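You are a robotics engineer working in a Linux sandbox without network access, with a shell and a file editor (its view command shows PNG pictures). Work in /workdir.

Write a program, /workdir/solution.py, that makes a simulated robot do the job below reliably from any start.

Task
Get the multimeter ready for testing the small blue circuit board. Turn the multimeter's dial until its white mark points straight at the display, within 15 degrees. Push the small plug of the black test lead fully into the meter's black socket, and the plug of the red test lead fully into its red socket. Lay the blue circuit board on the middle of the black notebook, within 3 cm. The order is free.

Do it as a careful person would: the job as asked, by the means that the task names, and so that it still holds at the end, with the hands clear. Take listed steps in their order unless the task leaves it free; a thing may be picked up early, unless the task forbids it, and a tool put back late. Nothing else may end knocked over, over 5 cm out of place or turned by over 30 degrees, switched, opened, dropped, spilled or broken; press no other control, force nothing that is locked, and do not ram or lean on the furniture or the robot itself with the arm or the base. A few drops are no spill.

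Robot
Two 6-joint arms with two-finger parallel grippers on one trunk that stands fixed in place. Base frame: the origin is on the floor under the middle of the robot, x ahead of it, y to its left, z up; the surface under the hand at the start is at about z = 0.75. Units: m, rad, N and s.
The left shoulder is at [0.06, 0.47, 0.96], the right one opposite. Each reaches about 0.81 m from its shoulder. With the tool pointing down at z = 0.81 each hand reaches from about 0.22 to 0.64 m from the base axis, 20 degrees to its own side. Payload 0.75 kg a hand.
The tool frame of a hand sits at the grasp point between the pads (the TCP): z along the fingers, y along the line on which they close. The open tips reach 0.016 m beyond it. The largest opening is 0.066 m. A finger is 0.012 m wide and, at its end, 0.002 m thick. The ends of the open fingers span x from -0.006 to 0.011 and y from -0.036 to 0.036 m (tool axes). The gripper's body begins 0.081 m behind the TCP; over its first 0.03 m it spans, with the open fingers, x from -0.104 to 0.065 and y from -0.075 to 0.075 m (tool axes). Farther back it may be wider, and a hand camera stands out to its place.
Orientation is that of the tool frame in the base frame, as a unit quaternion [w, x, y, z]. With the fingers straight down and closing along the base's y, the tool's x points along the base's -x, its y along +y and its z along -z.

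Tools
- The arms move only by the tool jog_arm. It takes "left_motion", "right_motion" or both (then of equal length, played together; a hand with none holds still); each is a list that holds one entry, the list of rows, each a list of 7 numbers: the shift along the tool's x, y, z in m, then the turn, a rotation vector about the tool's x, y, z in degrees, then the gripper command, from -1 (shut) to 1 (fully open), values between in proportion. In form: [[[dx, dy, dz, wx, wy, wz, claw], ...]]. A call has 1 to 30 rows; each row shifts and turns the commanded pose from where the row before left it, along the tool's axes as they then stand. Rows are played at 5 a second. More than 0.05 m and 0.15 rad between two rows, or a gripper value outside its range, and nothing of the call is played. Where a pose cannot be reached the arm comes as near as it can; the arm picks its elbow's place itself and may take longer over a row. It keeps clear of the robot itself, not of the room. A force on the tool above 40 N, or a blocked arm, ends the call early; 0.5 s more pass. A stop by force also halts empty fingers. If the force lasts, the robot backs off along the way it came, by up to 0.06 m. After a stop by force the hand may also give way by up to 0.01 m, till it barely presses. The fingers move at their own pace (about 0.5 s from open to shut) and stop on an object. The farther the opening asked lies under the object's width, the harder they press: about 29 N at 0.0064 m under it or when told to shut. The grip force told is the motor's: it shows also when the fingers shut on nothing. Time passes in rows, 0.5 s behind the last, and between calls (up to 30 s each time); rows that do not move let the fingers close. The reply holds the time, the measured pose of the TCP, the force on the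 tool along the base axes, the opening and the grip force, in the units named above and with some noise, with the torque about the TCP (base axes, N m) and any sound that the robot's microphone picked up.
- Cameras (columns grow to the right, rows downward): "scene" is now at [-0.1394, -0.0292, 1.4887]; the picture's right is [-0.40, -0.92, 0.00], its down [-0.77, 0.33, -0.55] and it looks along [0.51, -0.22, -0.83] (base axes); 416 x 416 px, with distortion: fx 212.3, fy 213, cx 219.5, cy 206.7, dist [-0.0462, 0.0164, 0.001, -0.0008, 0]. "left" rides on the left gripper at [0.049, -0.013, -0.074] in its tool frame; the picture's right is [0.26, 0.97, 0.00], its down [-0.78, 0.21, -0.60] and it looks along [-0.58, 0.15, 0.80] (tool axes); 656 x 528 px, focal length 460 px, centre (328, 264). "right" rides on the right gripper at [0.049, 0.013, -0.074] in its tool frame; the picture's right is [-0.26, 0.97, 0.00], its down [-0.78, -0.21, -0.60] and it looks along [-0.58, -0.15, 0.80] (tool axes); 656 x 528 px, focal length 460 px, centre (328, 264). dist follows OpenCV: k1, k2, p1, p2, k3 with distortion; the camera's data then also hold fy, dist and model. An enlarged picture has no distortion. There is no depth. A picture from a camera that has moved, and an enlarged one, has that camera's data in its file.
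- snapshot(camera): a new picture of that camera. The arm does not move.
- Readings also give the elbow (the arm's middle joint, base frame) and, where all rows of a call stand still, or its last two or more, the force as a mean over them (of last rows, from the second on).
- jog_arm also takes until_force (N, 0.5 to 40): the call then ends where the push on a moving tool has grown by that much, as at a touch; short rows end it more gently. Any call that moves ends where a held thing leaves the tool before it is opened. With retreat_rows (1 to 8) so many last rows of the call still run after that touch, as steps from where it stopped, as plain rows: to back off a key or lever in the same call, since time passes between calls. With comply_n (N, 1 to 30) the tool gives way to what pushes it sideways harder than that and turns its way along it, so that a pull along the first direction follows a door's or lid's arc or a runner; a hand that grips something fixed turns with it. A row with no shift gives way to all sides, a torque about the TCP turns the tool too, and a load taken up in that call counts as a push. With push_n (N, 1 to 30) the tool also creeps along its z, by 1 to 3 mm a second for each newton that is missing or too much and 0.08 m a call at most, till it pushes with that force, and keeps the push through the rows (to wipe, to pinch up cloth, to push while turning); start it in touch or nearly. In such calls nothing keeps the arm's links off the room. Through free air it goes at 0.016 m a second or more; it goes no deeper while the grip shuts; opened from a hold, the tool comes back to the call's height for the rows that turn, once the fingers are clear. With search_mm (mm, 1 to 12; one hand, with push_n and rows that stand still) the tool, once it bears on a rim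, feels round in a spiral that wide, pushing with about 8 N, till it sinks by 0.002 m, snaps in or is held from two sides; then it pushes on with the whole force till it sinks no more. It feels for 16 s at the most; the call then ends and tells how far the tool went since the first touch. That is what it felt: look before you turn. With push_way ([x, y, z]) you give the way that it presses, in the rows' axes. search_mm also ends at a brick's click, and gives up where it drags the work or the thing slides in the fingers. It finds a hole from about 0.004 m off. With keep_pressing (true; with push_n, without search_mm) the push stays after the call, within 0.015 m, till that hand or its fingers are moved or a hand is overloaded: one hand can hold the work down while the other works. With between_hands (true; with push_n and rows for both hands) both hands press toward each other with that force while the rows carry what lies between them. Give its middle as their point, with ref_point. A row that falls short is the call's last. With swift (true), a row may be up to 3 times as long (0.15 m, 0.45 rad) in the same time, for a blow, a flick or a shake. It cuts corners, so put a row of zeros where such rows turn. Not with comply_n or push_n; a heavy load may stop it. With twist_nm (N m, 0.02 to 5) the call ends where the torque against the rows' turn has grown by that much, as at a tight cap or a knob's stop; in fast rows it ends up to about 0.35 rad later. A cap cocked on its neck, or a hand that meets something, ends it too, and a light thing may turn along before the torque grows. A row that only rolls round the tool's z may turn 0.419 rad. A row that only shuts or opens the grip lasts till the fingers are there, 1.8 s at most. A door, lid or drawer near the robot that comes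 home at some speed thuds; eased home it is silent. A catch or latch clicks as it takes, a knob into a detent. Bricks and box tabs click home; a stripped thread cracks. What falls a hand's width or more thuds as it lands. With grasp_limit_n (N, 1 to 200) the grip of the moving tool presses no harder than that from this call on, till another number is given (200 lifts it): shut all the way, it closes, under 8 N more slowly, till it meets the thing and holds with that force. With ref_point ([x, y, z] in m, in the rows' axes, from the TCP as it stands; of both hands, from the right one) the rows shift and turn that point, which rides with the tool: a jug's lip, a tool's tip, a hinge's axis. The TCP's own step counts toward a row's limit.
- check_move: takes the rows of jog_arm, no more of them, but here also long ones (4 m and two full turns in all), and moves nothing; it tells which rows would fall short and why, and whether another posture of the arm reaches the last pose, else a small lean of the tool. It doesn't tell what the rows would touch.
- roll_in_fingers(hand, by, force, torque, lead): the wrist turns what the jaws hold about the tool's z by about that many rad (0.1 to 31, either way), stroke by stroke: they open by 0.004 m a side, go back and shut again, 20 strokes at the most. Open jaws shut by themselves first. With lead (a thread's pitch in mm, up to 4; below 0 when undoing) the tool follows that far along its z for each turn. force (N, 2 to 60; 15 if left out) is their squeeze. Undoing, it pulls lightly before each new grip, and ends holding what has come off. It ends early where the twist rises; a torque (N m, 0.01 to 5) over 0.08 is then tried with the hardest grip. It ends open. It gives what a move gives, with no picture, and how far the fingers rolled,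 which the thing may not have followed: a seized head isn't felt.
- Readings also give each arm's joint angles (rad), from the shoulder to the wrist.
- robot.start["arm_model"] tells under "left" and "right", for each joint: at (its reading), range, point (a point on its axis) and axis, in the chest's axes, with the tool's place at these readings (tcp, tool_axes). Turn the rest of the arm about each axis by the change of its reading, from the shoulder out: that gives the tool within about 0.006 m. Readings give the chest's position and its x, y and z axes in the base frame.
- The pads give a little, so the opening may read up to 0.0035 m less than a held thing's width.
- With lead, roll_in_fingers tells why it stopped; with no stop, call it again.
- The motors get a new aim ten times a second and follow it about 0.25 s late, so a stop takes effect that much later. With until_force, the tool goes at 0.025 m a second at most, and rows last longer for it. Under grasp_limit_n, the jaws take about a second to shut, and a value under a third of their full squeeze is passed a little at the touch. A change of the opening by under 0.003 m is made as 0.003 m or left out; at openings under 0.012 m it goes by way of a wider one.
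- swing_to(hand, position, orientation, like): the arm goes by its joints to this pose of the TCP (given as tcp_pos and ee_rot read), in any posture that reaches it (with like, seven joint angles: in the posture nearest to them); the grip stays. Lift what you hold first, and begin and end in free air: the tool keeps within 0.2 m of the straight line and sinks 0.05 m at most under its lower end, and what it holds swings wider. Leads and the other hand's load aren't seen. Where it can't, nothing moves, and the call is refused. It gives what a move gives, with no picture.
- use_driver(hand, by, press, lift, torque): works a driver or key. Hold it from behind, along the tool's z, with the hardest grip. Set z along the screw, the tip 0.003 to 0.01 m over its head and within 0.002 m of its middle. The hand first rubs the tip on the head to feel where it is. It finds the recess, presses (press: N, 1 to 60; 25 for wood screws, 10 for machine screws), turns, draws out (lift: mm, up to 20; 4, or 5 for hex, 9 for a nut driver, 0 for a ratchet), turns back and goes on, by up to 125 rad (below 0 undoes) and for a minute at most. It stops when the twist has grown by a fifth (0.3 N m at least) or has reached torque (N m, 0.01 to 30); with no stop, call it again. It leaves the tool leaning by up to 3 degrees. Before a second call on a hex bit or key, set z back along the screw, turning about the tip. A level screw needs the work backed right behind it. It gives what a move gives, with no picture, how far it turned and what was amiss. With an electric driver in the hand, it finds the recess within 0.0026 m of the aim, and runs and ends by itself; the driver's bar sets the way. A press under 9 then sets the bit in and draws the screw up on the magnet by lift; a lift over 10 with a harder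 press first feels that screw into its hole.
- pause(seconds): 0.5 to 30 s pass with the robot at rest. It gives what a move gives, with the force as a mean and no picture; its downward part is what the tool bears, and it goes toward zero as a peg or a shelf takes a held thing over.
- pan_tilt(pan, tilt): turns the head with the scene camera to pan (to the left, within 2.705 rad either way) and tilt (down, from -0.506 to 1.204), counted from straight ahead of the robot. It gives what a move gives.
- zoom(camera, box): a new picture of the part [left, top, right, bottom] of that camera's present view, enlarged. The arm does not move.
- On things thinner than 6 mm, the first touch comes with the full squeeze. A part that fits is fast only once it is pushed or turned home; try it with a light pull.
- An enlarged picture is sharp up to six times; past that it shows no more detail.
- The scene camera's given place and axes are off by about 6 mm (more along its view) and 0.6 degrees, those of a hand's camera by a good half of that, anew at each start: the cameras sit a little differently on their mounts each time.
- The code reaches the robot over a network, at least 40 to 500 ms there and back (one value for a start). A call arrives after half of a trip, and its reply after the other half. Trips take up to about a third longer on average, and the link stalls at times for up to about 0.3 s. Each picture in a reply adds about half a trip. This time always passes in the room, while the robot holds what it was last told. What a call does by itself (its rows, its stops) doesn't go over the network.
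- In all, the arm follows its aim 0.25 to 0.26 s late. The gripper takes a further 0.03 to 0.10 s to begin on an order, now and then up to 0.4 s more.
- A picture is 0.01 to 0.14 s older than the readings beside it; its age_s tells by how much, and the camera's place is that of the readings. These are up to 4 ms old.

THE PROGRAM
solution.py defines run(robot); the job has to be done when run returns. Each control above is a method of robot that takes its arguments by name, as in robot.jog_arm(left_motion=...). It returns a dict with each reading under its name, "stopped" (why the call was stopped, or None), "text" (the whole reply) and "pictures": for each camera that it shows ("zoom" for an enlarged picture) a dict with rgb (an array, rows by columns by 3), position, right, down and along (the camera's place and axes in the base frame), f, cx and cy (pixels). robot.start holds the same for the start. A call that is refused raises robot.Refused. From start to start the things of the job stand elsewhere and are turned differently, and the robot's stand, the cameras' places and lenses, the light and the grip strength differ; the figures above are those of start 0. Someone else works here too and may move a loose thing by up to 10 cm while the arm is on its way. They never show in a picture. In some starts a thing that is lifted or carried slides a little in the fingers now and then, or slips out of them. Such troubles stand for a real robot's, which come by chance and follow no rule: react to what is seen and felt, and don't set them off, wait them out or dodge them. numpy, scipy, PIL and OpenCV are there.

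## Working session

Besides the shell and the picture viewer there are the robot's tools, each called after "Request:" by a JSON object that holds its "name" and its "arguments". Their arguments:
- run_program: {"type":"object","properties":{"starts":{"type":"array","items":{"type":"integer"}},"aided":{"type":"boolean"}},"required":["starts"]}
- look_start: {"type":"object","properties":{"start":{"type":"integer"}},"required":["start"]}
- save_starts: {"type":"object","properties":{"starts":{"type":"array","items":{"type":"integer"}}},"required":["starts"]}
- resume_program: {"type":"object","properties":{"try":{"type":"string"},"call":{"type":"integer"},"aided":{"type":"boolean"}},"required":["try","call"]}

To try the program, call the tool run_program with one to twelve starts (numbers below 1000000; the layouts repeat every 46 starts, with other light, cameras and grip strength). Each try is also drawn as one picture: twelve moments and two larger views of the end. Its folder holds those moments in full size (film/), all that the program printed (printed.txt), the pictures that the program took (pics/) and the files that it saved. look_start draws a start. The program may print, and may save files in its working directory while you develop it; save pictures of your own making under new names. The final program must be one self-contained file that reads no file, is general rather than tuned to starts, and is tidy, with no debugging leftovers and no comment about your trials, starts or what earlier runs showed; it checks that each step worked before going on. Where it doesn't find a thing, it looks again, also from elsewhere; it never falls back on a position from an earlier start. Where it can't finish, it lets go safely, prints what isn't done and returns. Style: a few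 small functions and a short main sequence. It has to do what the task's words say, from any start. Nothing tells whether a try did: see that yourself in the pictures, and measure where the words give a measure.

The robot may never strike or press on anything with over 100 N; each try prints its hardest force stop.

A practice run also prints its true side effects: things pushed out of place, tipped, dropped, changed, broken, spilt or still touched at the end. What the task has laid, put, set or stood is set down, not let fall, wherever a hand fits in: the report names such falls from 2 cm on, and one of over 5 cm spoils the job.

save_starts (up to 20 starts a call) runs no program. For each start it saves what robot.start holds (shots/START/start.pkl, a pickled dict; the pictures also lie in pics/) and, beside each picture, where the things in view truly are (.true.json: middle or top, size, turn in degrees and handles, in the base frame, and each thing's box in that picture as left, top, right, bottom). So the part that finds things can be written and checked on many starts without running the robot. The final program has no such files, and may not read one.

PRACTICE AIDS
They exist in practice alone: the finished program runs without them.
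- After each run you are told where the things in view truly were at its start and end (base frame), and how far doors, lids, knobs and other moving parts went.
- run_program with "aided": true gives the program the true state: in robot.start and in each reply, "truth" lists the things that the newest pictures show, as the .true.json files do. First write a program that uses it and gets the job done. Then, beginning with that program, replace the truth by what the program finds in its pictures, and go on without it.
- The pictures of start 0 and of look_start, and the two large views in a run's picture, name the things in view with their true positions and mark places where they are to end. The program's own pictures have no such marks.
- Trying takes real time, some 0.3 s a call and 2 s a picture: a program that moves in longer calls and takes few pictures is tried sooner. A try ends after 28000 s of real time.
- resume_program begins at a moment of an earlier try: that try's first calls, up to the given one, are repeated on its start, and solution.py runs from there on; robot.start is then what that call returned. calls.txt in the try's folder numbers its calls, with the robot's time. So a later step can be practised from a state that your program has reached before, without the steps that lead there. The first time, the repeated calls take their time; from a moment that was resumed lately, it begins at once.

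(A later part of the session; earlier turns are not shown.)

```bash
cd /workdir; cat dev/bench.py dev/dial.py dev/board.py
```

```text
def overhead(robot):
    """The desk from the head's camera, stitched into one view from straight above."""
    robot.pan_tilt(pan=0.0, tilt=0.98)
    whole = View(robot.snapshot(camera="scene")["pictures"]["scene"])
    plane, half = frame([0.5, 0, DESK]), (0.4, 0.6)
    mosaic = whole.plan(plane, half, MM)[0]
    for x, y, angle in [(0.58, -0.05, 0.27), (0.33, 0.14, 0.21), (0.33, -0.14, 0.21)]:
        middle = whole.project([x, y, DESK])
        corners = np.int32([*(middle - angle * whole.f), *(middle + angle * whole.f)]).tolist()
        image, seen = View(robot.zoom(camera="scene", box=corners)["pictures"]["zoom"]).plan(plane, half, MM)
        mosaic[seen] = image[seen]
    x, y, z = apply(inverse(plane), whole.pose[:3, 3]) / MM
    return View(dict(rgb=mosaic, position=whole.pose[:3, 3], right=[1, 0, 0], down=[0, -1, 0], along=[0, 0, -1],
                     f=z, cx=half[0] / MM + x, cy=half[1] / MM - y))


def tall_things(view):
    """Blocks round the dark things on the desk that are too wide to be the notebook."""
    plane, pitch = frame([0.57, 0, DESK]), 5 * MM
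    image, _ = view.plan(plane, (0.32, 0.58), pitch)
    disc = cv2.getStructuringElement(cv2.MORPH_ELLIPSE, (37, 37))
    dark = cv2.morphologyEx(np.uint8(shade_of(image, "black") > 0.5), cv2.MORPH_OPEN, disc)
    blocks = []
    for left, top, width, height, _ in cv2.connectedComponentsWithStats(dark)[2][1:]:
        middle = apply(plane, plan_point(image, (left + width / 2, top + height / 2), pitch))
        blocks.append((frame(middle), np.array([width * pitch / 2, height * pitch / 2, 0.4])))
    return blocks


class Bench:
    """The two arms and what is known of the desk."""

    def __init__(self, robot):
        self.robot = robot
        self.arms = [Arm(robot, "left"), Arm(robot, "right")]
        self.pattern = Face()
        self.desk, self.meter, self.tall, self.seated, self.tries = None, None, [], {}, 0
        self.in_doubt = True

    @property
    def blocks(self):
        blocks = [(frame([0, 0, DESK - 1]), np.array([2, 2, 1.01])),
                  (frame([PLATE_EDGE - 0.5, 0, DESK]), np.array([0.5, 0.7, PLATE_TOP - DESK]))]
        if self.meter is not None:
            blocks += [(self.meter @ frame([0, 4 * MM, -0.05]), np.array([0.034, 0.063, 0.05])),
                       (self.meter @ frame([0, -0.015, 0]), np.array([0.016, 0.035, 0.012]))]
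            blocks += [(self.meter @ place @ frame([7 * MM, 0, 0]), np.array([12, 5, 15]) * MM)
                       for place in self.seated.values()]
        return blocks + self.tall

    def park(self, arm):
        side = np.sign(arm.shoulder[1])
        home = frame([0.25, 0.32 * side, 1.0]) @ downward(-45 * side)
        if norm(arm.pose[:3, 3] - home[:3, 3]) > 0.03:
            arm.travel(home, self.blocks)

    def let_go(self):
        """Sets down what a hand holds where it was taken, and lifts the hands clear."""
        for arm in self.arms:
            with suppress(Trouble):
                holds = arm.claw == -1 and arm.width > 3 * MM and not arm.snapped
                if holds and norm(arm.pose[:3, 3] - arm.gripped_at[:3, 3]) > 8 * MM:
                    arm.travel(raised(arm.gripped_at, 0.015), self.blocks, 0.7)
                    arm.glide(arm.gripped_at)
            with suppress(Trouble):
                if arm.claw < 1:
                    arm.release(arm.width + 0.01)
        self.in_doubt = True

    def survey(self):
        """Takes both arms out of the way and looks at the desk from above."""
        for arm in self.arms:
            self.park(arm)
        self.desk = overhead(self.robot)
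        self.tall = tall_things(self.desk)
        keep("survey", self.desk)
        return self.desk

    def views(self):
        """Pictures of the desk with what hides it: from the head, then from the hands along the near edge."""
        yield self.survey(), ()
        for y in (0.04, 0.13, 0.22, 0.31, -0.04, -0.13, -0.22, -0.31):
            with suppress(Trouble):
                arm = self.face(np.array([0.23, y, DESK]), 0.24, 18)
                yield arm.look(), arm.fingers

    def find_meter(self):
        for view, _ in self.views():
            score, meter = spot_meter(view, frame([0.4, 0, FACE_Z]), 0.22, range(0, 360, 5))
            trace("meter", round(score, 2), show(meter), [(np.round(b[:2, 3] - h[:2], 2), np.round(b[:2, 3] + h[:2], 2)) for b, h in self.tall])
            if score > 0.32:
                self.meter, self.in_doubt = meter, False
                return
        raise Trouble("the multimeter was not found")

    def sight(self, view):
        """The meter's pose in a hand's view, or None."""
        pose, agree = self.pattern.track(view, self.meter)
        if agree < 15:
            likeness = spot_meter(view, self.meter, 0.04, range(-12, 13, 4), (-0.014, 0, 0.014))[1]
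            pose, agree = max((pose, agree), self.pattern.track(view, likeness), key=lambda found: found[1])
        trace("sight", agree, show(pose))
        keep("sight", view, T=pose, n=agree)
        return pose if agree >= 11 else None

    def take(self, arm):
        """Clears the desk for one arm; at its first use, measures its errors on the multimeter."""
        self.park(self.arms[arm is self.arms[0]])
        if arm.calibrated or self.in_doubt:
            return
        arm.grip(OPENING)
        arm.offsets, arm.mount = np.zeros(6), np.zeros(3)
        poses = arm.viewpoints(self.meter[:3, 3], self.blocks, 0.18)
        joints, unlike = np.array([arm.joints_for(pose) for pose in poses]), np.full(len(poses), np.inf)
        anchor, sights, views = level([*self.meter[:2, 3], FACE_Z], heading(self.meter)), [], []
        while len(sights) < 4:
            if len(views) >= min(len(poses), len(sights) + 3):
                raise Trouble("the multimeter is not where it was seen")
            arm.travel(poses[np.argmax(unlike)], self.blocks)
            unlike = np.minimum(unlike, norm((joints - joints[np.argmax(unlike)]) * [1, 1, 1, 1, 1, 0.5]))
            views.append(arm.look())
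            seen = self.sight(views[-1])
            if seen is not None:
                sights.append((arm.q, inverse(arm.pose) @ seen))
                self.meter = arm.fit_offsets(sights, anchor)[0]
        arm.fit_mount(views)
        self.meter, worst = arm.fit_offsets(sights, anchor)
        if worst > 10:
            raise Trouble("the sights of the multimeter do not agree")
        arm.calibrated = True

    def face(self, point, distance, slant=28, arms=None, choice=0):
        """Brings the nearer hand's camera over a point, on each try from elsewhere, and gives that arm."""
        for arm in arms or sorted(self.arms, key=lambda arm: norm(arm.shoulder - point)):
            if arm.viewpoints(point, self.blocks, distance, slant):
                self.take(arm)
                for pose in (arm.viewpoints(point, self.blocks, distance, slant)[:5] * 9)[self.tries + choice:]:
                    arm.travel(pose, self.blocks)
                    return arm
        raise Trouble("a place is out of both cameras' reach")

    def see_meter(self, arm, point=None, zoom=1.0):
        """Measures the multimeter anew from where the hand is, and gives the picture."""
        view = arm.look(point, zoom)
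        seen = self.sight(view)
        if seen is None:
            raise Trouble("the multimeter is not where it was seen")
        self.meter = seen
        return view

    def free_places(self):
        """Points of the desk before the robot with nothing near them."""
        plane = frame([0.35, 0, DESK])
        image, seen = self.desk.plan(plane, (0.15, 0.25), 2 * MM)
        colour = np.log(image + 20) - np.median(np.log(image + 20), (0, 1))
        bare = seen & (colour.mean(-1) > -0.5) & (np.ptp(colour, axis=-1) < 0.25)
        room = cv2.distanceTransform(np.uint8(bare), cv2.DIST_L2, 3) * 2 * MM
        return [apply(plane, plan_point(image, (column, row), 2 * MM))
                for column, row in product(range(35, 121, 15), range(20, 231, 15)) if room[row, column] > 0.02]


def dial_grips(bench, arm, mark):
    """Costs and poses that hold the dial's bar and can roll it to the display."""
    roll = np.radians(wrap(mark - 90)) * arm.sense
    bar = bench.meter @ level([0, 0, 5 * MM], mark)
    for lean, flip in product(range(0, 30, 4), (0, 180)):
        outward = arm.bearing(bar[:3, 3])
        pose = frame(bar[:3, 3]) @ downward(outward, lean) @ turn("z", outward - heading(bar) + flip)
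        pose = pose @ frame([0, 0, -TIP[2]])
        turned = pose @ turn("z", mark - 90)
        if all(arm.reaches(each, bench.blocks) for each in (raised(pose, 0.025), pose, turned)):
            first, last = arm.joints_for(pose)[5], arm.joints_for(turned)[5]
            if abs(last - first - roll) < 0.1:
                yield lean / 10 + 3 * arm.strain(pose) + abs(first + last) / 20, pose


def turn_dial(bench):
    """True where the dial's mark is seen to point at the display; else turns it there."""
    arm = bench.face(bench.meter[:3, 3], 0.16)
    mark = mark_direction(bench.see_meter(arm), bench.meter)
    if mark is None:
        raise Trouble("the dial's mark does not show")
    if abs(mark - 90) < 8:
        return True
    pose, = cheapest(dial_grips(bench, arm, mark), "the dial is out of reach")
    on_meter = inverse(bench.meter) @ pose
    arm.travel(raised(pose, 0.025), bench.blocks)
    bench.see_meter(arm)
    arm.grip(0.022)
    arm.settle(bench.meter @ on_meter)
    arm.grip(0)
    tell(arm, "dial shut")
    if arm.width > 3 * MM:
        roll = np.eye(6)[5] * np.radians(wrap(mark - 90)) * arm.sense
        arm.press(TIP, -12 * UP, arm.aim + np.outer(np.linspace(-0.15, 1.1, 26).clip(0, 1), roll))
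        tell(arm, "dial turned")
        arm.relax()
    arm.release(0.022)
    return False


def find_notebook(bench):
    score, notebook = spot_body(bench.desk, "dark", frame([0.55, 0, DESK]), NOTEBOOK, yawed(4, 180), 0.28, 3 * MM)
    trace("notebook", round(score, 2), show(notebook))
    if score < 0.6:
        raise Trouble("the notebook was not found")
    return notebook


def find_board(bench):
    """The blue board, on the desk or on the notebook, and the middle of the notebook's cover."""
    for view, hiders in bench.views():
        score, board = spot_body(view, "blue", frame([0.42, 0, DESK]), BOARD, yawed(10, 180), 0.3, 1.5 * MM, hiders)
        trace("board", round(score, 2), show(board))
        if score > 0.4:
            notebook = find_notebook(bench)
            if gap(board[:3, 3], [(notebook, NOTEBOOK[0].max(0))]) < 0:
                board[:3, 3] = view.on_plane(view.project(board[:3, 3]), frame(COVER * UP)) + COVER * UP
            return board, np.r_[notebook[:2, 3], COVER]
    raise Trouble("the blue board was not found")


def see_board(arm, guess, reach):
    view = arm.look()
    score, board = spot_body(view, "blue", guess, BOARD, yawed(4, 180), reach, 0.7 * MM, arm.fingers)
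    trace("see board", round(score, 2), show(board))
    keep("board", view, P=board, parts="BOARD")
    if score < 0.45:
        raise Trouble("the blue board is not where it was seen")
    return board, view


def leads_round(view, board, hiders):
    """Where leads lie just outside the board's edge."""
    plane = raised(board, 2 * MM)
    image, seen = view.plan(plane, (0.04, 0.035), 0.5 * MM, hiders)
    spots = plan_point(image, np.dstack(np.indices(seen.shape)[::-1]), 0.5 * MM)
    outside = np.max(abs(spots[..., :2]) - BOARD[0].max(0)[:2], -1)
    dark = image[..., 1] < 0.45 * np.percentile(image[..., 1], 70)
    return apply(plane, spots[seen & dark & (abs(outside - 5 * MM) < MM)])


def pinch(place, yaw, tilt):
    """The tool's pose with the lowest corner of the fingertips at the height of a place."""
    return frame(place + 5 * MM * np.sin(np.radians(abs(tilt))) * UP) @ downward(yaw, tilt) @ frame(-TIP)


def board_grips(bench, arm, board, leads):
    """Costs, poses and widths for taking the board by two edges, with no lead at or between the
    fingers; and the way to draw the board out from under the leads."""
    for quarter, tilt, along in product(range(4), (15, 0, 28), (0, -8 * MM, 8 * MM)):
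        side, width = board @ turn("z", 90 * quarter) @ frame([along, 0, 0]), (32 * MM, 42 * MM)[quarter % 2]
        pose = pinch(side[:3, 3], heading(side), tilt)
        room = gap(apply(pose, finger_edges(width + 0.012)), bench.blocks[1:])
        if room > 2 * MM and arm.reaches(pose, bench.blocks) and arm.reaches(raised(pose, 0.03), bench.blocks):
            x, y, _ = apply(inverse(side), leads).T
            at_fingers, ahead, behind = (min(np.sum(where) / 20, 1) for where in
                                         ((abs(x) < 8 * MM) & (abs(y) > width / 2), x > 0, x < 0))
            outward = abs(wrap(heading(side) - arm.bearing(side[:3, 3])))
            cost = at_fingers + min(ahead, behind) + abs(tilt - 15) / 50 + outward / 400 + 15 * abs(along)
            yield cost + arm.strain(pose), pose, width, side[:3, 0] * 0.04 * (behind - ahead)


def board_places(bench, arm, target, held):
    """Costs and poses for laying the held board down at a target."""
    for tilt, aside in product(range(12, 41, 4), (0, -25, 25)):
        pose = pinch(target, arm.bearing(target) + aside, tilt)
        pose = frame((target - apply(pose, held[:3, 3])) * [1, 1, 0]) @ pose
        if arm.reaches(pose, bench.blocks):
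            yield tilt / 60 + arm.strain(pose), pose


def lay_board(bench, only_if_free=False):
    """True where the blue board is seen on the notebook's middle, or is left for later as a lead
    lies on it; else lays it there."""
    board, middle = find_board(bench)
    way = middle - board[:3, 3]
    if norm(way[:2]) < 0.02:
        return True
    arm = bench.face(board[:3, 3], 0.17, arms=[min(bench.arms, key=lambda arm: max(norm([middle, board[:3, 3]] - arm.shoulder)))])
    board, view = see_board(arm, board, 0.025)
    leads = leads_round(view, board, arm.fingers)
    trace("PLAN leads", len(leads))
    if only_if_free and len(leads) > 10:
        return True
    pose, width, away = cheapest(board_grips(bench, arm, board, leads), "the blue board is out of reach")
    place, = cheapest(board_places(bench, arm, board[:3, 3] + way, inverse(pose) @ board), "the notebook is out of reach")
    trace("PLAN board", arm.name, width, np.round(away, 3), round(arm.slack(place), 3), show(pose), show(place))
    arm.travel(raised(pose, 0.03), bench.blocks)
    pose = frame(see_board(arm, board, 0.008)[0][:3, 3] - board[:3, 3]) @ pose
    arm.grip(width + 0.012)
    arm.settle(raised(pose, 0.01), 1.5 * MM)
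    arm.glide(raised(pose, -2 * MM))
    arm.grip(0)
    tell(arm, "board shut")
    if abs(arm.width - width) < 5 * MM:
        drawn = frame(away + 8 * MM * UP) @ pose
        if norm(away) > 0.01 and gap(board[:3, 3] + away, bench.blocks[1:]) > 0.03 and arm.reaches(drawn, bench.blocks):
            arm.glide(raised(pose, 6 * MM))
            arm.glide(drawn)
            keep("laid", arm.look())
        arm.rise(0.02)
        arm.travel(arm.pose_at(arm.lifted(arm.solve(place), place[2, 3] + 0.022)), bench.blocks, 0.6)
        tell(arm, "board over")
        arm.glide(raised(place, -2 * MM))
        tell(arm, "board laid")
        keep("laid", arm.look())
    arm.release(width + 0.012)
    return False
```

```bash
cd /workdir; cat dev/lead.py dev/main.py dev/xlib.py dev/e17.py dev/off.py; cat vw3.py a42.py ed.py; ls runs | tail -30
```

```text
PLUG_OPENING = 24 * MM
AWAY = {"red": 90, "black": -90}


def plug_grips(bench, plug):
    """Costs, arms and tool poses in the plug's frame for taking it across its lead."""
    for arm, flip, tilt in product(bench.arms, (180, 0), (12, 22, 2, -10, 32, -22)):
        grip = frame([0, 0, 7 * MM]) @ downward(flip, tilt) @ frame(-TIP)
        pose = plug @ grip
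        room = gap(apply(pose, finger_edges(PLUG_OPENING)), bench.blocks[1:])
        if room > 2 * MM and arm.reaches(pose, bench.blocks) and arm.reaches(raised(pose, 0.03), bench.blocks):
            yield abs(tilt - 12) / 40 + flip / 900 + max(1 - room / 0.01, 0) + arm.strain(pose), arm, grip


def carry_cost(bench, arm, plug, place, grip):
    """The cost of taking a plug to a place: least where its lead runs back the way it came."""
    pose = place @ grip
    if not (arm.reaches(pose, bench.blocks) and arm.reaches(raised(pose, 0.025), bench.blocks)):
        return np.inf
    change = np.degrees(arm.joints_for(pose) - arm.solve(plug @ grip)) * arm.sense
    turned = change[0] - change[5] + wrap(heading(place) - heading(plug) - change[0] + change[5])
    trail = apply(inverse(plug), place[:3, 3]) - [0.06, 0, 0]
    return ((turned - np.degrees(np.arctan2(-trail[1], -trail[0]))) / 120) ** 2 + 2 * arm.strain(pose)


def room_beside(other, pose):
    """How near the fingers at a pose come to a seated plug, both in the meter's frame."""
    tips = apply(pose, np.vstack([finger_edges(width) for width in (8 * MM, 14 * MM)]))
    spine = apply(other, np.linspace([0, 0, 0], [18 * MM, 0, 0], 7))
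    return norm((tips[tips[:, 2] < 17 * MM, None] - spine)[..., :2]).min(initial=1) - 4.5 * MM


def plug_plans(bench, colour, plug):
    """Costs, arms, grips and places in the meter's frame for taking the plug to its socket."""
    for (cost, arm, grip), swing in product(plug_grips(bench, plug), range(-90, 91, 15)):
        place = level(SOCKETS[colour], AWAY[colour] + swing)
        room = min([room_beside(other, place @ grip) for other in bench.seated.values()], default=1)
        if room > 0:
            cost += (swing / 150) ** 2 + max(1 - room / (4 * MM), 0)
            yield cost + carry_cost(bench, arm, plug, bench.meter @ place, grip), arm, grip, place


def stopovers(bench, arm, colour, plug, grip):
    """Costs and poses on the bare desk where the plug can be stood and gripped anew."""
    target = (apply(bench.meter, SOCKETS[colour]) + [0.3, 0, DESK]) / 2
    places = [place for place in bench.free_places() if gap(place, bench.blocks[1:]) > 0.04]
    for place in sorted(places, key=lambda place: norm(place - target))[:24:3]:
        cost, yaw = min((carry_cost(bench, arm, plug, level(place, yaw), grip), yaw) for yaw in range(0, 360, 30))
        if cost < np.inf:
            onward = min((plan[0] for plan in plug_plans(bench, colour, level(place, yaw))), default=np.inf)
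            yield 2 * cost + min(onward, 10), level(place, yaw)


def see_plug(arm, colour, guess, reach, yaws):
    """The pose of a plug on the desk near a guess, as it would stand upright; or None."""
    middle = apply(guess, [4 * MM, 0, 8 * MM])
    view = arm.look(middle, norm(apply(arm.pose, arm.lens.pose[:3, 3]) - middle) / (0.025 + 1.5 * reach))
    foot = level([*apply(guess, NECK)[:2], DESK], heading(guess))
    for rolls, needed in [((0,), 0.92), ((-35, 35), 1.2), ((-90, 90), 1.2)]:
        guesses = [foot @ resting(yaw, roll) for yaw, roll in product(yaws, rolls)]
        score, plug = search_plug(view, colour, guesses, reach, arm.fingers)
        trace("see plug", colour, rolls, round(score, 2), show(plug))
        if not 0.55 < score < needed:
            break
    keep("plug", view, P=plug, tool=arm.pose, width=arm.width, colour=colour)
    if score >= needed and plug[2, 2] < 0.6:
        trace("LYING", colour)
        raise Trouble(f"the {colour} plug lies on its side")
    return level(apply(plug, 7 * MM * UP) - 7 * MM * UP, heading(plug)) if score >= needed else None


def see_held(arm, held, parts=PLUG + [PIN]):
    """The plug's pose in the fingers, from the last one."""
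    if not 6 * MM < arm.width < 11 * MM:
        arm.play([arm.aim] * 5)
    if not 6 * MM < arm.width < 11 * MM:
        raise Trouble("the plug is not in the fingers")
    view = arm.look(apply(arm.pose, TIP), 2.6)
    near = [arm.fingers[int(arm.lens.pose[1, 3] > 0)]]
    fits = []
    for slid in (0, 1.5 * MM, -1.5 * MM, 4 * MM, -4 * MM, 8 * MM):
        guess = arm.pose @ held @ frame(slid * UP)
        fits.append(fit_plug(view, guess, parts, near, [0.0015, 0.0007, 0.002, 0.02, 0.1, 0.1]))
        if len(fits) >= 3 and max(fit[0] for fit in fits) > 1.3:
            break
    score, plug = max(fits, key=lambda fit: fit[0])
    trace("see held", round(score, 2), np.round(step_to(arm.pose @ held, plug) * [1e3, 1e3, 1e3, 57, 57, 57], 1), arm.width)
    keep("held", view, P=plug, tool=arm.pose, width=arm.width, guess=arm.pose @ held)
    return inverse(arm.pose) @ plug


def find_plug(bench, colour):
    """Looks from near by at whatever is like the plug, till it is the plug."""
    tried = [np.zeros(3)]
    for view, hiders in bench.views():
        for score, guess in sorted(plug_likenesses(view, colour, hiders), key=lambda entry: -entry[0])[:3]:
            trace("guess", round(score, 2), show(guess))
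            if score > 0.62 - 0.06 * bench.tries and norm(tried - guess[:3, 3]).min() > 0.025:
                if not any(any(plug_grips(bench, guess @ turned)) for turned in yawed(60, 180)):
                    continue
                tried.append(guess[:3, 3])
                plug = see_plug(bench.face(guess[:3, 3], 0.15), colour, guess, 0.025, range(0, 360, 10))
                if plug is not None:
                    return plug
    raise Trouble(f"the {colour} plug was not found")


def pick_plug(bench, arm, colour, plug, grip):
    """Takes the plug and lifts it; gives its pose in the fingers."""
    bench.take(arm)
    arm.travel(raised(plug @ grip, 0.03), bench.blocks)
    arm.grip(PLUG_OPENING)
    for height, reach in [(0.012, 0.02), (0, 0.004)]:
        plug = see_plug(arm, colour, plug, reach, (-12, -4, 4, 12))
        if plug is None:
            raise Trouble(f"the {colour} plug is not where it was seen")
        arm.settle(raised(plug @ grip, height), 1.3 * MM)
    held = inverse(arm.pose) @ plug
    held[1, 3] = 0
    arm.grip(0)
    tell(arm, "plug shut")
    arm.rise(0.025)
    return see_held(arm, held)


def stand_plug(bench, arm, place, held):
    arm.travel(raised(place, 0.02) @ inverse(held), bench.blocks, 0.7)
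    held = see_held(arm, held)
    arm.settle(raised(place, 0.006) @ inverse(held), 2 * MM)
    arm.glide(raised(place, -MM) @ inverse(held))
    tell(arm, "plug stood")
    arm.release(PLUG_OPENING)


def push_home(arm, base, socket, most):
    """Presses the held plug down, ever harder and against its drift, till it snaps in or is felt to miss."""
    rest, offs = np.array([arm.aim] * 2), []
    for force in range(6, most + 1, 4):
        drift = np.sum(np.subtract(offs, offs[:1]).reshape(-1, 3), 0) * [1, 1, 0]
        pressed = arm.snapped or arm.press(base, -force * UP - 1500 * drift, rest)
        offs.append(apply(arm.pose, base) - socket)
        trace("  press", force, np.round(offs[-1] * 1e3, 1), arm.force, arm.snapped)
        if force == 6: keep("touch", arm.look(apply(arm.pose, TIP), 2.6), tool=arm.pose, width=arm.width); keep("touchm", arm.look()); note("touch", off=offs[-1], base=base)  # dbg
        if arm.snapped or not pressed or offs[-1][2] < -3 * MM or norm(offs[-1][:2]) > 5 * MM:
            break
    trace("PUSH", arm.name, round(arm.slack(arm.pose), 3), force, arm.snapped)
    arm.relax()


def seat_plug(bench, arm, colour, place, held):
    """Brings the held plug over its socket and pushes it in. Gives its last pose in the fingers."""
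    def over(height, shift=0.0):
        return bench.meter @ place @ frame([shift, 0, height]) @ inverse(held)

    arm.travel(over(0.025), bench.blocks, 0.7)
    held = see_held(arm, held)
    bench.see_meter(arm)
    for shift, most in [(0, 34), (0, 34), (MM, 34), (-MM, 34), (0, 46)]:
        last_seen = bench.meter
        for height in (11 * MM, 6 * MM):
            arm.settle(over(height), 1.5 * MM, held[:3, 3])
            held = see_held(arm, held) if height > 0.01 else see_held(arm, held, PLUG)
            with suppress(Trouble):
                bench.see_meter(arm)
            off = step_to(bench.meter @ place, arm.pose @ held)
            trace("  over", np.round(off * [1e3, 1e3, 1e3, 57, 57, 57], 1))
            note("over", colour=colour, place=place, meter=bench.meter, plug=arm.pose @ held)
            arm.snapped |= norm(off[:3]) < 1.5 * MM
            tip = apply(inverse(held), TIP)
            if arm.snapped:
                break
            if not (abs(tip[0]) < 5 * MM and 3 * MM < tip[2] < 12 * MM and arm.reaches(over(0), bench.blocks, 0.004)):
                return held
        else:
            if bench.meter is last_seen:
                raise Trouble("the multimeter is not where it was seen")
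            arm.settle(over(3.5 * MM, shift), 0.5 * MM, held[:3, 3])
            arm.nudge(held[:3, 3], apply(over(1.0 * MM, shift), held[:3, 3]))
            push_home(arm, held[:3, 3], apply(over(0, shift), held[:3, 3]), most)
        if arm.snapped:
            bench.seated[colour] = place
            with suppress(Trouble): held = see_held(arm, held, PLUG); bench.see_meter(arm); note("in", colour=colour, place=place, meter=bench.meter, plug=arm.pose @ held)  # dbg
            arm.release(14 * MM)
            break
    return held


def plug_is_in(bench, colour):
    """Whether the plug is seen to stand in its socket as it was pushed in."""
    for choice in range(3):
        arm = bench.face(apply(bench.meter, [0, -0.02, 0]), 0.16, 22, choice=choice)
        bench.see_meter(arm)
        place = bench.meter @ bench.seated[colour]
        view = arm.look(apply(place, [0, 0, 8 * MM]), 3.5)
        score, plug = fit_plug(view, place, PLUG, arm.fingers, [0.0005, 0.0005, 0.0005, 0.02, 0.02, 0.1])
        trace("SEATED", colour, round(score, 2), np.round(step_to(place, plug) * [1e3, 1e3, 1e3, 57, 57, 57], 1))
        keep("seated", view, P=plug, tool=arm.pose, width=arm.width)
        if score > 0.6:
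            return True
    return False


def plug_in(bench, colour):
    """True where the plug is seen in its socket; else takes it there, or to a better place."""
    if colour in bench.seated and plug_is_in(bench, colour):
        return True
    plug = find_plug(bench, colour)
    bench.seated.pop(colour, None)
    plans = [plan for plan in plug_plans(bench, colour, plug) if plan[0] < 3 + bench.tries]
    grips = [(*grip, None) for grip in plug_grips(bench, plug)]
    arm, grip, place = cheapest(plans or grips, f"the {colour} plug is out of reach")
    trace("PLAN", colour, round(min(p[0] for p in plans or grips), 2), arm.name, "flip", round(heading(grip) + 180) % 360, "tilt", round(-np.degrees(np.arcsin(grip[2, 0]))), "swing", None if place is None else round(wrap(heading(place) - AWAY[colour])))
    held = pick_plug(bench, arm, colour, plug, grip)
    if place is not None:
        held = seat_plug(bench, arm, colour, place, held)
    if colour not in bench.seated:
        stopover, = cheapest([*stopovers(bench, arm, colour, plug, grip), (100, plug)], "")
        trace("STOPOVER", show(stopover))
        stand_plug(bench, arm, stopover, held)
    return False


def persist(bench, step, *details):
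    """Repeats a step till it sees its work done; after trouble it lets go and looks anew."""
    for bench.tries in range(8):
        try:
            if bench.in_doubt:
                bench.find_meter()
            if step(bench, *details):
                return True
        except (Trouble, bench.robot.Refused) as trouble:
            print(f"Trying again: {trouble}.")
            trace("TROUBLE", trouble)
            bench.let_go()
    return False


def run(robot):
    bench = Bench(robot)
    persist(bench, turn_dial)
    persist(bench, lay_board, True)
    colours = sorted(SOCKETS, key=lambda colour: -norm(apply(bench.meter, SOCKETS[colour])))
    steps = {f"the {colour} plug": (plug_in, colour) for colour in colours}
    steps |= {"the blue board": (lay_board,), "the dial": (turn_dial,)}
    for _ in range(3):
        grips = [arm.gripped_at for arm in bench.arms]
        left = [name for name, step in steps.items() if not persist(bench, *step)]
        if all(arm.gripped_at is grip for arm, grip in zip(bench.arms, grips)):
            break
    for arm in bench.arms:
        with suppress(Trouble):
            bench.park(arm)
    print("Not done: " + ", ".join(left) + "." if left else "All done.")
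    print('\n'.join(l[:60] for l in LOG if l.startswith(('PLAN r','PLAN bl','PLAN le','PUSH','STOP','LYING')))[:1500])  # dbg


import pickle
from PIL import Image
np.set_printoptions(suppress=True,linewidth=200)
N=[0]
LOG=[]
def trace(*w):
    LOG.append(' '.join(str(x) for x in w));open('log.txt','a').write(LOG[-1]+'\n')
def save(img,tag):
    N[0]+=1;Image.fromarray(np.clip(img,0,255).astype(np.uint8)).save(f'd{N[0]:02d}_{tag}.png')
TRUTH=[None]
def spy(r):
    TRUTH[0]=r.get('truth');return r
def keep(tag,v,**k):
    N[0]+=1;trace('keep',N[0],tag)
    jpg=cv2.imencode('.jpg',np.clip(v.rgb,0,255).astype(np.uint8),[cv2.IMWRITE_JPEG_QUALITY,96,cv2.IMWRITE_JPEG_SAMPLING_FACTOR,cv2.IMWRITE_JPEG_SAMPLING_FACTOR_444])[1]
    pickle.dump(dict(tag=tag,n_=N[0],jpg=jpg,pose=v.pose,f=v.f,centre=v.centre,truth=TRUTH[0],**k),open('views.pkl','ab'))
def note(tag,**k):
    pickle.dump(dict(tag=tag,n_=N[0],truth=None if tag=='jog' else TRUTH[0],**k),open('notes.pkl','ab'))
def truth(r,name):
    return [t for t in r['truth'] if t['name']==name]
def tell(a,tag):
    r=a.reply
    trace(tag,r['stopped'],show(a.pose),a.force,r[a.name+'_ft_torque'],r[a.name+'_width'],r[a.name+'_gripper_force'],[l for l in r['text'].split('\n') if not l.startswith(('left','right','chest','head','clock','truth'))])
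def checkpoint(tag,bench,**k):
    arms=[{n:v for n,v in a.__dict__.items() if n not in('robot','reply','lens')}|{'lensd':a.lens.__dict__} for a in bench.arms]
    pickle.dump((arms,{n:v for n,v in bench.__dict__.items() if n not in('robot','arms','pattern')},bench.pattern.__dict__,k),open(f'ck_{tag}.pkl','wb'));trace('checkpoint',tag,[a.reply.get('clock') for a in bench.arms])
def restore(robot,path):
    st,b,f,k=pickle.load(open(path,'rb'));bench=Bench.__new__(Bench);bench.__dict__.update(b);bench.robot=robot;bench.arms=[]
    bench.pattern=Face.__new__(Face);bench.pattern.__dict__=f
    for s in st:
        a=Arm.__new__(Arm);a.lens=View.__new__(View);a.lens.__dict__=s.pop('lensd');a.__dict__.update(s);a.robot=robot;a.read(robot.start);bench.arms.append(a)
    return bench,k


def run(robot):
    bench = Bench(robot)
    bench.find_meter()
    for colour in sorted(SOCKETS, key=lambda colour: -norm(apply(bench.meter, SOCKETS[colour]))):
        for bench.tries in range(2):
            try:
                if bench.in_doubt:
                    bench.find_meter()
                plug_in(bench, colour)
            except Trouble as trouble:
                print(str(trouble)[:60]); trace("TROUBLE", trouble)
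                bench.let_go()
            if colour in bench.seated:
                break
    print('\n'.join(l[:60] for l in LOG if l.startswith(('PLAN r','PLAN bl','PUSH','STOP','LYING')))[:1500])
import pickle,glob,json,sys,time
from PIL import Image
np.set_printoptions(suppress=True,linewidth=200,precision=4)
def load(path):
    j=json.load(open(path+'.json'));j['rgb']=np.array(Image.open(path+'.png').convert('RGB'));j['position']=np.array(j['position']);return View(j)
def unpack(d):
    v=View.__new__(View);v.rgb=d['rgb'].astype(np.float32);v.pose=d['pose'];v.f=d['f'];v.centre=d['centre'];v.size=np.array(v.rgb.shape[1::-1]);return v
def sheet(ims,cols,w=480,out='/workdir/pics/m.png'):
    h=int(w*ims[0].shape[0]/ims[0].shape[1]);W=Image.new('RGB',(cols*w,h*((len(ims)+cols-1)//cols)))
    for k,im in enumerate(ims): W.paste(Image.fromarray(np.clip(im,0,255).astype(np.uint8)).resize((w,h),Image.LANCZOS),((k%cols)*w,(k//cols)*h))
    W.save(out)
def views(run,name='views'):
    f=open(run+f'/{name}.pkl','rb');out=[]
    while True:
        try: d=pickle.load(f)
        except (EOFError,pickle.UnpicklingError): return out
        if isinstance(d,dict) and 'jpg' in d: d['rgb']=cv2.imdecode(d['jpg'],1)
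        out+=d if isinstance(d,list) else [d]
class Fake:
    def __init__(s,n=1): s.start=pickle.load(open(f'/workdir/shots/{n}/start.pkl','rb'))
# usage: vw3.py cols width gamma run:n,n run:n,n
exec(''.join(open(f'dev/{n}.py').read() for n in ('geo','dbg','meter','shape','plug','off')))
ims=[]
for spec in sys.argv[4:]:
  run,ns=spec.split(':');D=views('runs/'+run.replace('_','_start'))
  for d in D:
    if d['tag'] in ns.split(',') or str(d.get('n_')) in ns.split(','):
        v=unpack(d);im=np.uint8(255*(d['rgb']/255.)**float(sys.argv[3]))
        if d['tag']=='survey': im=np.ascontiguousarray(np.rot90(im[290:910,70:570],1))
        if 'P' in d and 'tool' in d: im=draw(v,d['P'],PLUG,[apply(d['tool'],p) for p in finger_parts(d['width'])],im)
        im=cv2.resize(im,(656,528));cv2.putText(im,f"{run} {d.get('n_')} {d['tag']}",(5,25),0,0.9,(0,255,255),2);ims.append(im)
sheet(ims,int(sys.argv[1]),int(sys.argv[2]))
exec(''.join(open(f'dev/{n}.py').read() for n in ('geo','dbg','meter','shape','plug','held','off')))
ims=[]
for spec in sys.argv[1:]:
    run,ns=spec.split(':');D=views('runs/'+run.replace('_','_start'))
    for d in D:
        if str(d.get('n_')) in ns.split(','):
            v=unpack(d);im=np.uint8(255*(d['rgb']/255.)**0.65);ims.append(im)
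sheet(ims,3,520)
def sub(path,old,new,count=1):
    s=open(path).read()
    assert old in s,(path,old)
    open(path,'w').write(s.replace(old,new,count))
def between(path,a,b,new):
    s=open(path).read();i=s.index(a);j=s.index(b,i) if b else len(s)
    open(path,'w').write(s[:i]+new+s[j:])
026_start5
026_start6
026_start7
027_start10
027_start13
027_start2
027_start3
027_start4
027_start6
027_start8
027_start9
028_start1
028_start4
028_start9
029_start1
029_start9
030_start1
030_start10
030_start13
030_start4
030_start6
030_start8
031_start1
031_start10
031_start11
031_start12
031_start13
031_start14
031_start15
031_start8
```

```bash
cd /workdir; cat runs/031_start8/log.txt | cut -c1-170 | head -120
```

```text
  travel left 0.81 [ 250.  320. 1000.] yaw 135.0 z [ 0. -0. -1.]
  travel right 0.81 [ 250. -320. 1000.] yaw -135.0 z [ 0.  0. -1.]
keep 1 survey
meter 0.69 [348.2  51.8 776. ] yaw 80.0 z [0. 0. 1.] [(array([0.45, 0.37]), array([0.89, 0.58]))]
keep 2 survey
guess 0.7 [383.2 -24.  750. ] yaw 180.0 z [0. 0. 1.]
  travel right 0.81 [334.6   2.4 853.9] yaw -118.9 z [ 0.084  0.152 -0.985]
sight 46 [348.1  75.6 783.6] yaw 80.3 z [ 0.013 -0.041  0.999]
keep 3 sight
offsets [ -6.    2.3   9.2 -32.7  18.2  -8.2  11.   -2.4  18.7] [0.2]
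  travel right 0.81 [377.8  44.8 864.1] yaw -9.2 z [ 0.084  0.152 -0.985]
sight 54 [352.4  58.7 775. ] yaw 80.9 z [-0.003  0.002  1.   ]
keep 4 sight
offsets [ -4.5  -8.2  27.5 -33.9  10.6  13.8   7.5  -1.8  -2.3] [1.4 1.3]
  travel right 0.81 [298.4  39.1 853.7] yaw 132.9 z [ 0.204  0.37  -0.906]
sight 48 [353.5  56.2 776.6] yaw 80.1 z [ 0.001 -0.011  1.   ]
keep 5 sight
offsets [ -1.2  -2.8  17.2 -39.5  18.2  18.7   7.5  -2.2  -0.9] [3.  1.4 2.4]
  travel right 0.81 [335.    3.  913.8] yaw -118.9 z [-0.042 -0.076 -0.996]
sight 50 [354.3  61.3 775.7] yaw 79.6 z [-0.005  0.009  1.   ]
keep 6 sight
offsets [ -2.3   4.4   3.4 -35.2  25.5  10.3  10.1  -2.7   3.4] [2.  3.  2.6 2.3]
mount right [ 2.7 -0.6 -1.9] [0.85 0.85 0.86 0.86 0.85]
offsets [ -3.5   8.1   2.8 -31.   22.9  13.6   9.2  -2.3  -1.8] [1.1 1.5 1.3 1. ]
  travel right 0.81 [383.4 -44.2 810.5] yaw -125.9 z [-0.051 -0.071 -0.996]
see plug black (0,) 1.7 [389.5 -13.1 750.5] yaw -168.6 z [-0.141 -0.059  0.988]
keep 7 plug
PLAN black 1.29 right flip 180 tilt 32 swing -90
  travel right 0.81 [382.5 -14.7 802.4] yaw -168.6 z [ 0.52   0.104 -0.848]
see plug black (0,) 1.91 [385.7 -11.3 750.9] yaw -168.5 z [-0.143 -0.085  0.986]
keep 8 plug
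   glide [0.8 1.6 0.2] [  1.2   7.6   5.3   5.3   9.1 -12.6]
   nudge [-0.8 -1.6 -0.2] [-0.5  0.2 -0.9] [  0.9   7.6   3.3   4.1  12.4 -12.9]
see plug black (0,) 2.14 [385.4 -11.4 750.5] yaw -168.5 z [-0.134 -0.081  0.988]
keep 9 plug
   glide [0.1 0.9 0.9] [-2.7  5.8  6.9 -8.7  2.5 -4.2]
plug shut None [378.9 -11.  773.4] yaw -168.7 z [ 0.517  0.108 -0.849] [-1.   0.1  4.5] [-0.25, 0.06, -0.26] 0.0075 33.5 []
see held 1.8 [-0.9  0.1 -0.3  2.3  7.5  1.9] 0.0075
keep 10 held
  travel right 0.84 [401.8  62.2 825.7] yaw -103.4 z [ 0.055  0.407 -0.912]
see held 1.44 [-0.5 -0.5  0.8 -2.1  0.8  0.4] 0.0075
keep 11 held
sight 10 [350.2  60.3 775.3] yaw 80.1 z [ 0.015 -0.003  1.   ]
keep 12 sight
TROUBLE the multimeter is not where it was seen
  travel right 0.84 [378.6 -12.3 788.3] yaw -168.8 z [ 0.516  0.102 -0.85 ]
   glide [2.2 3.4 3.4] [  1.7   4.5  10.3   7.2   9.6 -17.3]
  travel right 0.81 [ 250. -320. 1000.] yaw -135.0 z [ 0.  0. -1.]
keep 13 survey
meter 0.69 [348.2  51.8 776. ] yaw 80.0 z [0. 0. 1.] [(array([0.45, 0.36]), array([0.89, 0.58]))]
keep 14 survey
guess 0.68 [381.1 -18.6 750. ] yaw -160.0 z [0. 0. 1.]
  travel right 0.81 [356.6 -73.7 839.7] yaw -125.4 z [ 0.101  0.142 -0.985]
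see plug black (0,) 1.7 [388.9 -10.3 752.5] yaw -165.4 z [-0.037 -0.109  0.993]
keep 15 plug
PLAN black 1.87 right flip 180 tilt 32 swing -90
  travel right 0.81 [382.7 -12.6 804.5] yaw -165.4 z [ 0.513  0.134 -0.848]
see plug black (0,) 1.22 [386.6  -6.1 751.1] yaw -175.7 z [-0.058 -0.122  0.991]
keep 16 plug
   glide [8.3 4.7 6. ] [ 10.5  -3.6  35.5  18.2  -0.6 -23.4]
   nudge [-8.3 -4.7 -6. ] [-0.5  0.8 -2.6] [  9.3  -3.4  37.2  23.    3.3 -30.5]
   nudge [ 0.5 -0.8  2.6] [-1.3 -0.9 -1.1] [  8.4 -36.7  30.3  23.7   6.7 -33.8]
   nudge [1.3 0.9 1.1] [-1.2 -0.7 -0.6] [  8.3 -37.1  31.3  14.7   2.  -24.6]
   nudge [1.2 0.7 0.6] [0.6 0.5 1.1] [  8.1 -35.9  31.4  19.1   3.3 -27.6]
see plug black (0,) 2.08 [387.   -6.1 750.6] yaw -165.4 z [-0.039 -0.116  0.992]
keep 17 plug
   glide [6.2 6.4 6.6] [  2.7 -39.7  39.7  24.4  -2.6 -36.4]
   nudge [-6.2 -6.4 -6.6] [-0.7 -0.9 -0.7] [  4.7   2.3  34.1  20.6   2.7 -23.9]
plug shut None [380.8  -9.5 772. ] yaw -168.8 z [ 0.492  0.115 -0.863] [0.6 3.5 4.9] [-0.23, 0.12, -0.14] 0.0077 32.8 []
see held 1.61 [ 0.2 -1.5 -0.7 -5.1  3.6  0.6] 0.0077
keep 18 held
  travel right 0.84 [396.5  52.5 824.3] yaw -101.2 z [ 0.171  0.426 -0.888]
see held 1.5 [-0.2  0.1 -0.2  0.1 -0.1 -0.4] 0.0077
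keep 19 held
sight 7 [349.5  60.8 774.8] yaw 79.5 z [0.008 0.011 1.   ]
keep 20 sight
TROUBLE the multimeter is not where it was seen
  travel right 0.84 [380.5  -9.2 787.1] yaw -168.9 z [ 0.492  0.117 -0.863]
   glide [4.2 1.9 2.7] [  8.9  -0.1  23.4  30.2   2.4 -39.9]
  travel right 0.81 [ 250. -320. 1000.] yaw -135.0 z [ 0.  0. -1.]
keep 21 survey
meter 0.68 [348.2  51.8 776. ] yaw 80.0 z [0. 0. 1.] [(array([0.45, 0.36]), array([0.89, 0.58]))]
keep 22 survey
guess 0.71 [246.5  69.3 750. ] yaw 160.0 z [0. 0. 1.]
  travel left 0.81 [344.   81.5 863.1] yaw 124.5 z [-0.049  0.072 -0.996]
sight 48 [346.5  62.7 781.3] yaw 76.1 z [-0.05  -0.014  0.999]
keep 23 sight
offsets [-13.    9.6   4.4  51.5   1.6   5.8   7.4  11.  -31.4] [0.3]
  travel left 0.81 [297.1  60.9 852.2] yaw -127.2 z [ 0.24  -0.348 -0.906]
sight 52 [347.4  57.5 780.1] yaw 78.3 z [-0.029 -0.014  0.999]
keep 24 sight
offsets [ -7.7   3.5  18.9  52.   -5.  100.6   8.4  10.6  54.4] [3.5 2.9]
  travel left 0.81 [363.3  78.7 862.8] yaw 16.3 z [ 0.24  -0.348 -0.906]
sight 51 [341.7  71.4 773.8] yaw 82.9 z [ 0.016 -0.009  1.   ]
keep 25 sight
offsets [ -4.6   3.9  14.7  45.8  -5.  133.4   8.3   9.5  77.2] [2.5 3.3 9.9]
  travel left 0.81 [389.   41.5 858. ] yaw 14.6 z [-0.049  0.072 -0.996]
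sight 54 [345.6  64.9 774.7] yaw 84.7 z [-0.005 -0.021  1.   ]
keep 26 sight
offsets [ -5.8   4.6  12.5  58.2  -3.8 139.4   8.2   9.8  91.1] [4.4 3.8 7.3 4.5]
mount left [-4.6  5.7  4.7] [0.91 0.91 0.35 0.89 0.91]
offsets [-5.   6.4 -8.1 56.2 13.3 64.1  5.2  6.3 17.8] [1.3 1.5 1.9 1.5]
  travel left 0.81 [256.3  80.  856. ] yaw 114.9 z [-0.144  0.31  -0.94 ]
see plug red (0,) 1.1 [242.5  73.4 749.9] yaw 154.0 z [-0.003 -0.003  1.   ]
keep 27 plug
PLAN red 0.22 left flip 0 tilt 12 swing 30
  travel left 0.81 [243.   73.1 803.1] yaw -26.0 z [-0.187  0.091 -0.978]
see plug red (0,) 1.0 [242.4  74.6 750.1] yaw 153.9 z [-0.007 -0.01   1.   ]
keep 28 plug
   glide [ 2.9 -1.3 -0.6] [ 1.   3.8 14.1  9.1 -4.5  0.4]
   nudge [-2.9  1.3  0.6] [ 0.4 -0.2 -1.6] [ 1.8  2.7 10.1  8.   5.3 -5.1]
see plug red (0,) 1.3 [242.6  74.6 750.3] yaw 154.0 z [-0.008 -0.01   1.   ]
keep 29 plug
   glide [0.3 2.2 0.4] [ 3.5  6.5  6.8  6.2 -0.7  6.2]
   nudge [-0.3 -2.2 -0.4] [-0.5  1.  -1.3] [ 2.4  3.3  6.5  9.1 -2.1  1.6]
plug shut None [242.4  75.1 772.2] yaw -26.0 z [-0.194  0.089 -0.977] [-0.5  0.5  5.3] [0.0, -0.09, 0.0] 0.0077 32.7 []
see held 1.33 [-2.1 -0.4 -0.9 -1.2  0.4  0.1] 0.0077
keep 30 held
  travel left 0.84 [376.7  65.9 824.6] yaw 20.7 z [-0.198 -0.101 -0.975]
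see held 1.25 [-0.1 -0.   0.2  0.3 -0.1  0.2] 0.0077
```

```bash
cd /workdir; grep -n -B3 -A1 "TROUBLE" runs/031_start12/log.txt runs/031_start14/log.txt runs/031_start13/log.txt | cut -c1-170; python3 a42.py 031_8:12,20,31
```

```text
runs/031_start12/log.txt-115-keep 30 held
runs/031_start12/log.txt-116-sight 4 [436.7  -3.1 776.6] yaw 1.0 z [ 0.031 -0.032  0.999]
runs/031_start12/log.txt-117-keep 31 sight
runs/031_start12/log.txt:118:TROUBLE the multimeter is not where it was seen
runs/031_start12/log.txt-119-  travel left 0.81 [301.  100.1 784.7] yaw -74.6 z [-0.146  0.511 -0.847]
--
runs/031_start12/log.txt-144-keep 38 held
runs/031_start12/log.txt-145-sight 0 [449.   1. 776.] yaw 0.0 z [0. 0. 1.]
runs/031_start12/log.txt-146-keep 39 sight
runs/031_start12/log.txt:147:TROUBLE the multimeter is not where it was seen
runs/031_start12/log.txt-148-  travel left 0.81 [303.6  99.1 786.5] yaw -76.1 z [-0.134  0.514 -0.847]
--
runs/031_start14/log.txt-114-keep 30 held
runs/031_start14/log.txt-115-sight 7 [346.7  96.5 777.3] yaw 5.1 z [0.025 0.02  0.999]
runs/031_start14/log.txt-116-keep 31 sight
runs/031_start14/log.txt:117:TROUBLE the multimeter is not where it was seen
runs/031_start14/log.txt-118-  travel left 0.81 [286.2   3.3 787.4] yaw 113.4 z [ 0.006 -0.03  -1.   ]
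--
runs/031_start14/log.txt-161-  travel left 0.84 [326.6 -26.8 781.5] yaw 130.2 z [ 0.407 -0.359 -0.84 ]
runs/031_start14/log.txt-162-see held 1.26 [ -0.5   1.8   0.1  -1.7 -23.2  -1.8] 0.0077
runs/031_start14/log.txt-163-keep 44 held
runs/031_start14/log.txt:164:TROUBLE a place is out of the left arm's reach
runs/031_start14/log.txt-165-  travel left 0.81 [287.8   5.9 791.5] yaw 113.5 z [ 0.082 -0.193 -0.978]
--
runs/031_start13/log.txt-35-   glide [0.8 0.8 1.7] [ -1.6   8.7   7.2   2.8   4.9 -10.7]
runs/031_start13/log.txt-36-   nudge [-0.8 -0.8 -1.7] [ 0.  -0.5 -1.4] [ -1.8   6.2   6.8   4.4   6.3 -11.5]
runs/031_start13/log.txt-37-plug shut None [235.1 -59.6 768.9] yaw -156.9 z [-0.346 -0.151 -0.926] [-3.7 -5.2  3.8] [0.14, -0.21, -0.05] 0.0 23.2 []
runs/031_start13/log.txt:38:TROUBLE the plug is not in the fingers
runs/031_start13/log.txt-39-  travel right 0.81 [ 250. -320. 1000.] yaw -135.0 z [ 0.  0. -1.]
--
runs/031_start13/log.txt-104-guess 0.55 [ 314.5 -193.   750. ] yaw -40.0 z [0. 0. 1.]
runs/031_start13/log.txt-105-guess 0.52 [303.4 -37.7 750. ] yaw 60.0 z [0. 0. 1.]
runs/031_start13/log.txt-106-guess 0.47 [ 278.7 -157.4  750. ] yaw 140.0 z [0. 0. 1.]
runs/031_start13/log.txt:107:TROUBLE the black plug was not found
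runs/031_start13/log.txt-108-  travel right 0.81 [ 250. -320. 1000.] yaw -135.0 z [ 0.  0. -1.]
```

```bash
cd /workdir; python3 a42.py 031_8:12,20 031_12:31,39 031_14:31,44
```

```text
(no output)
```

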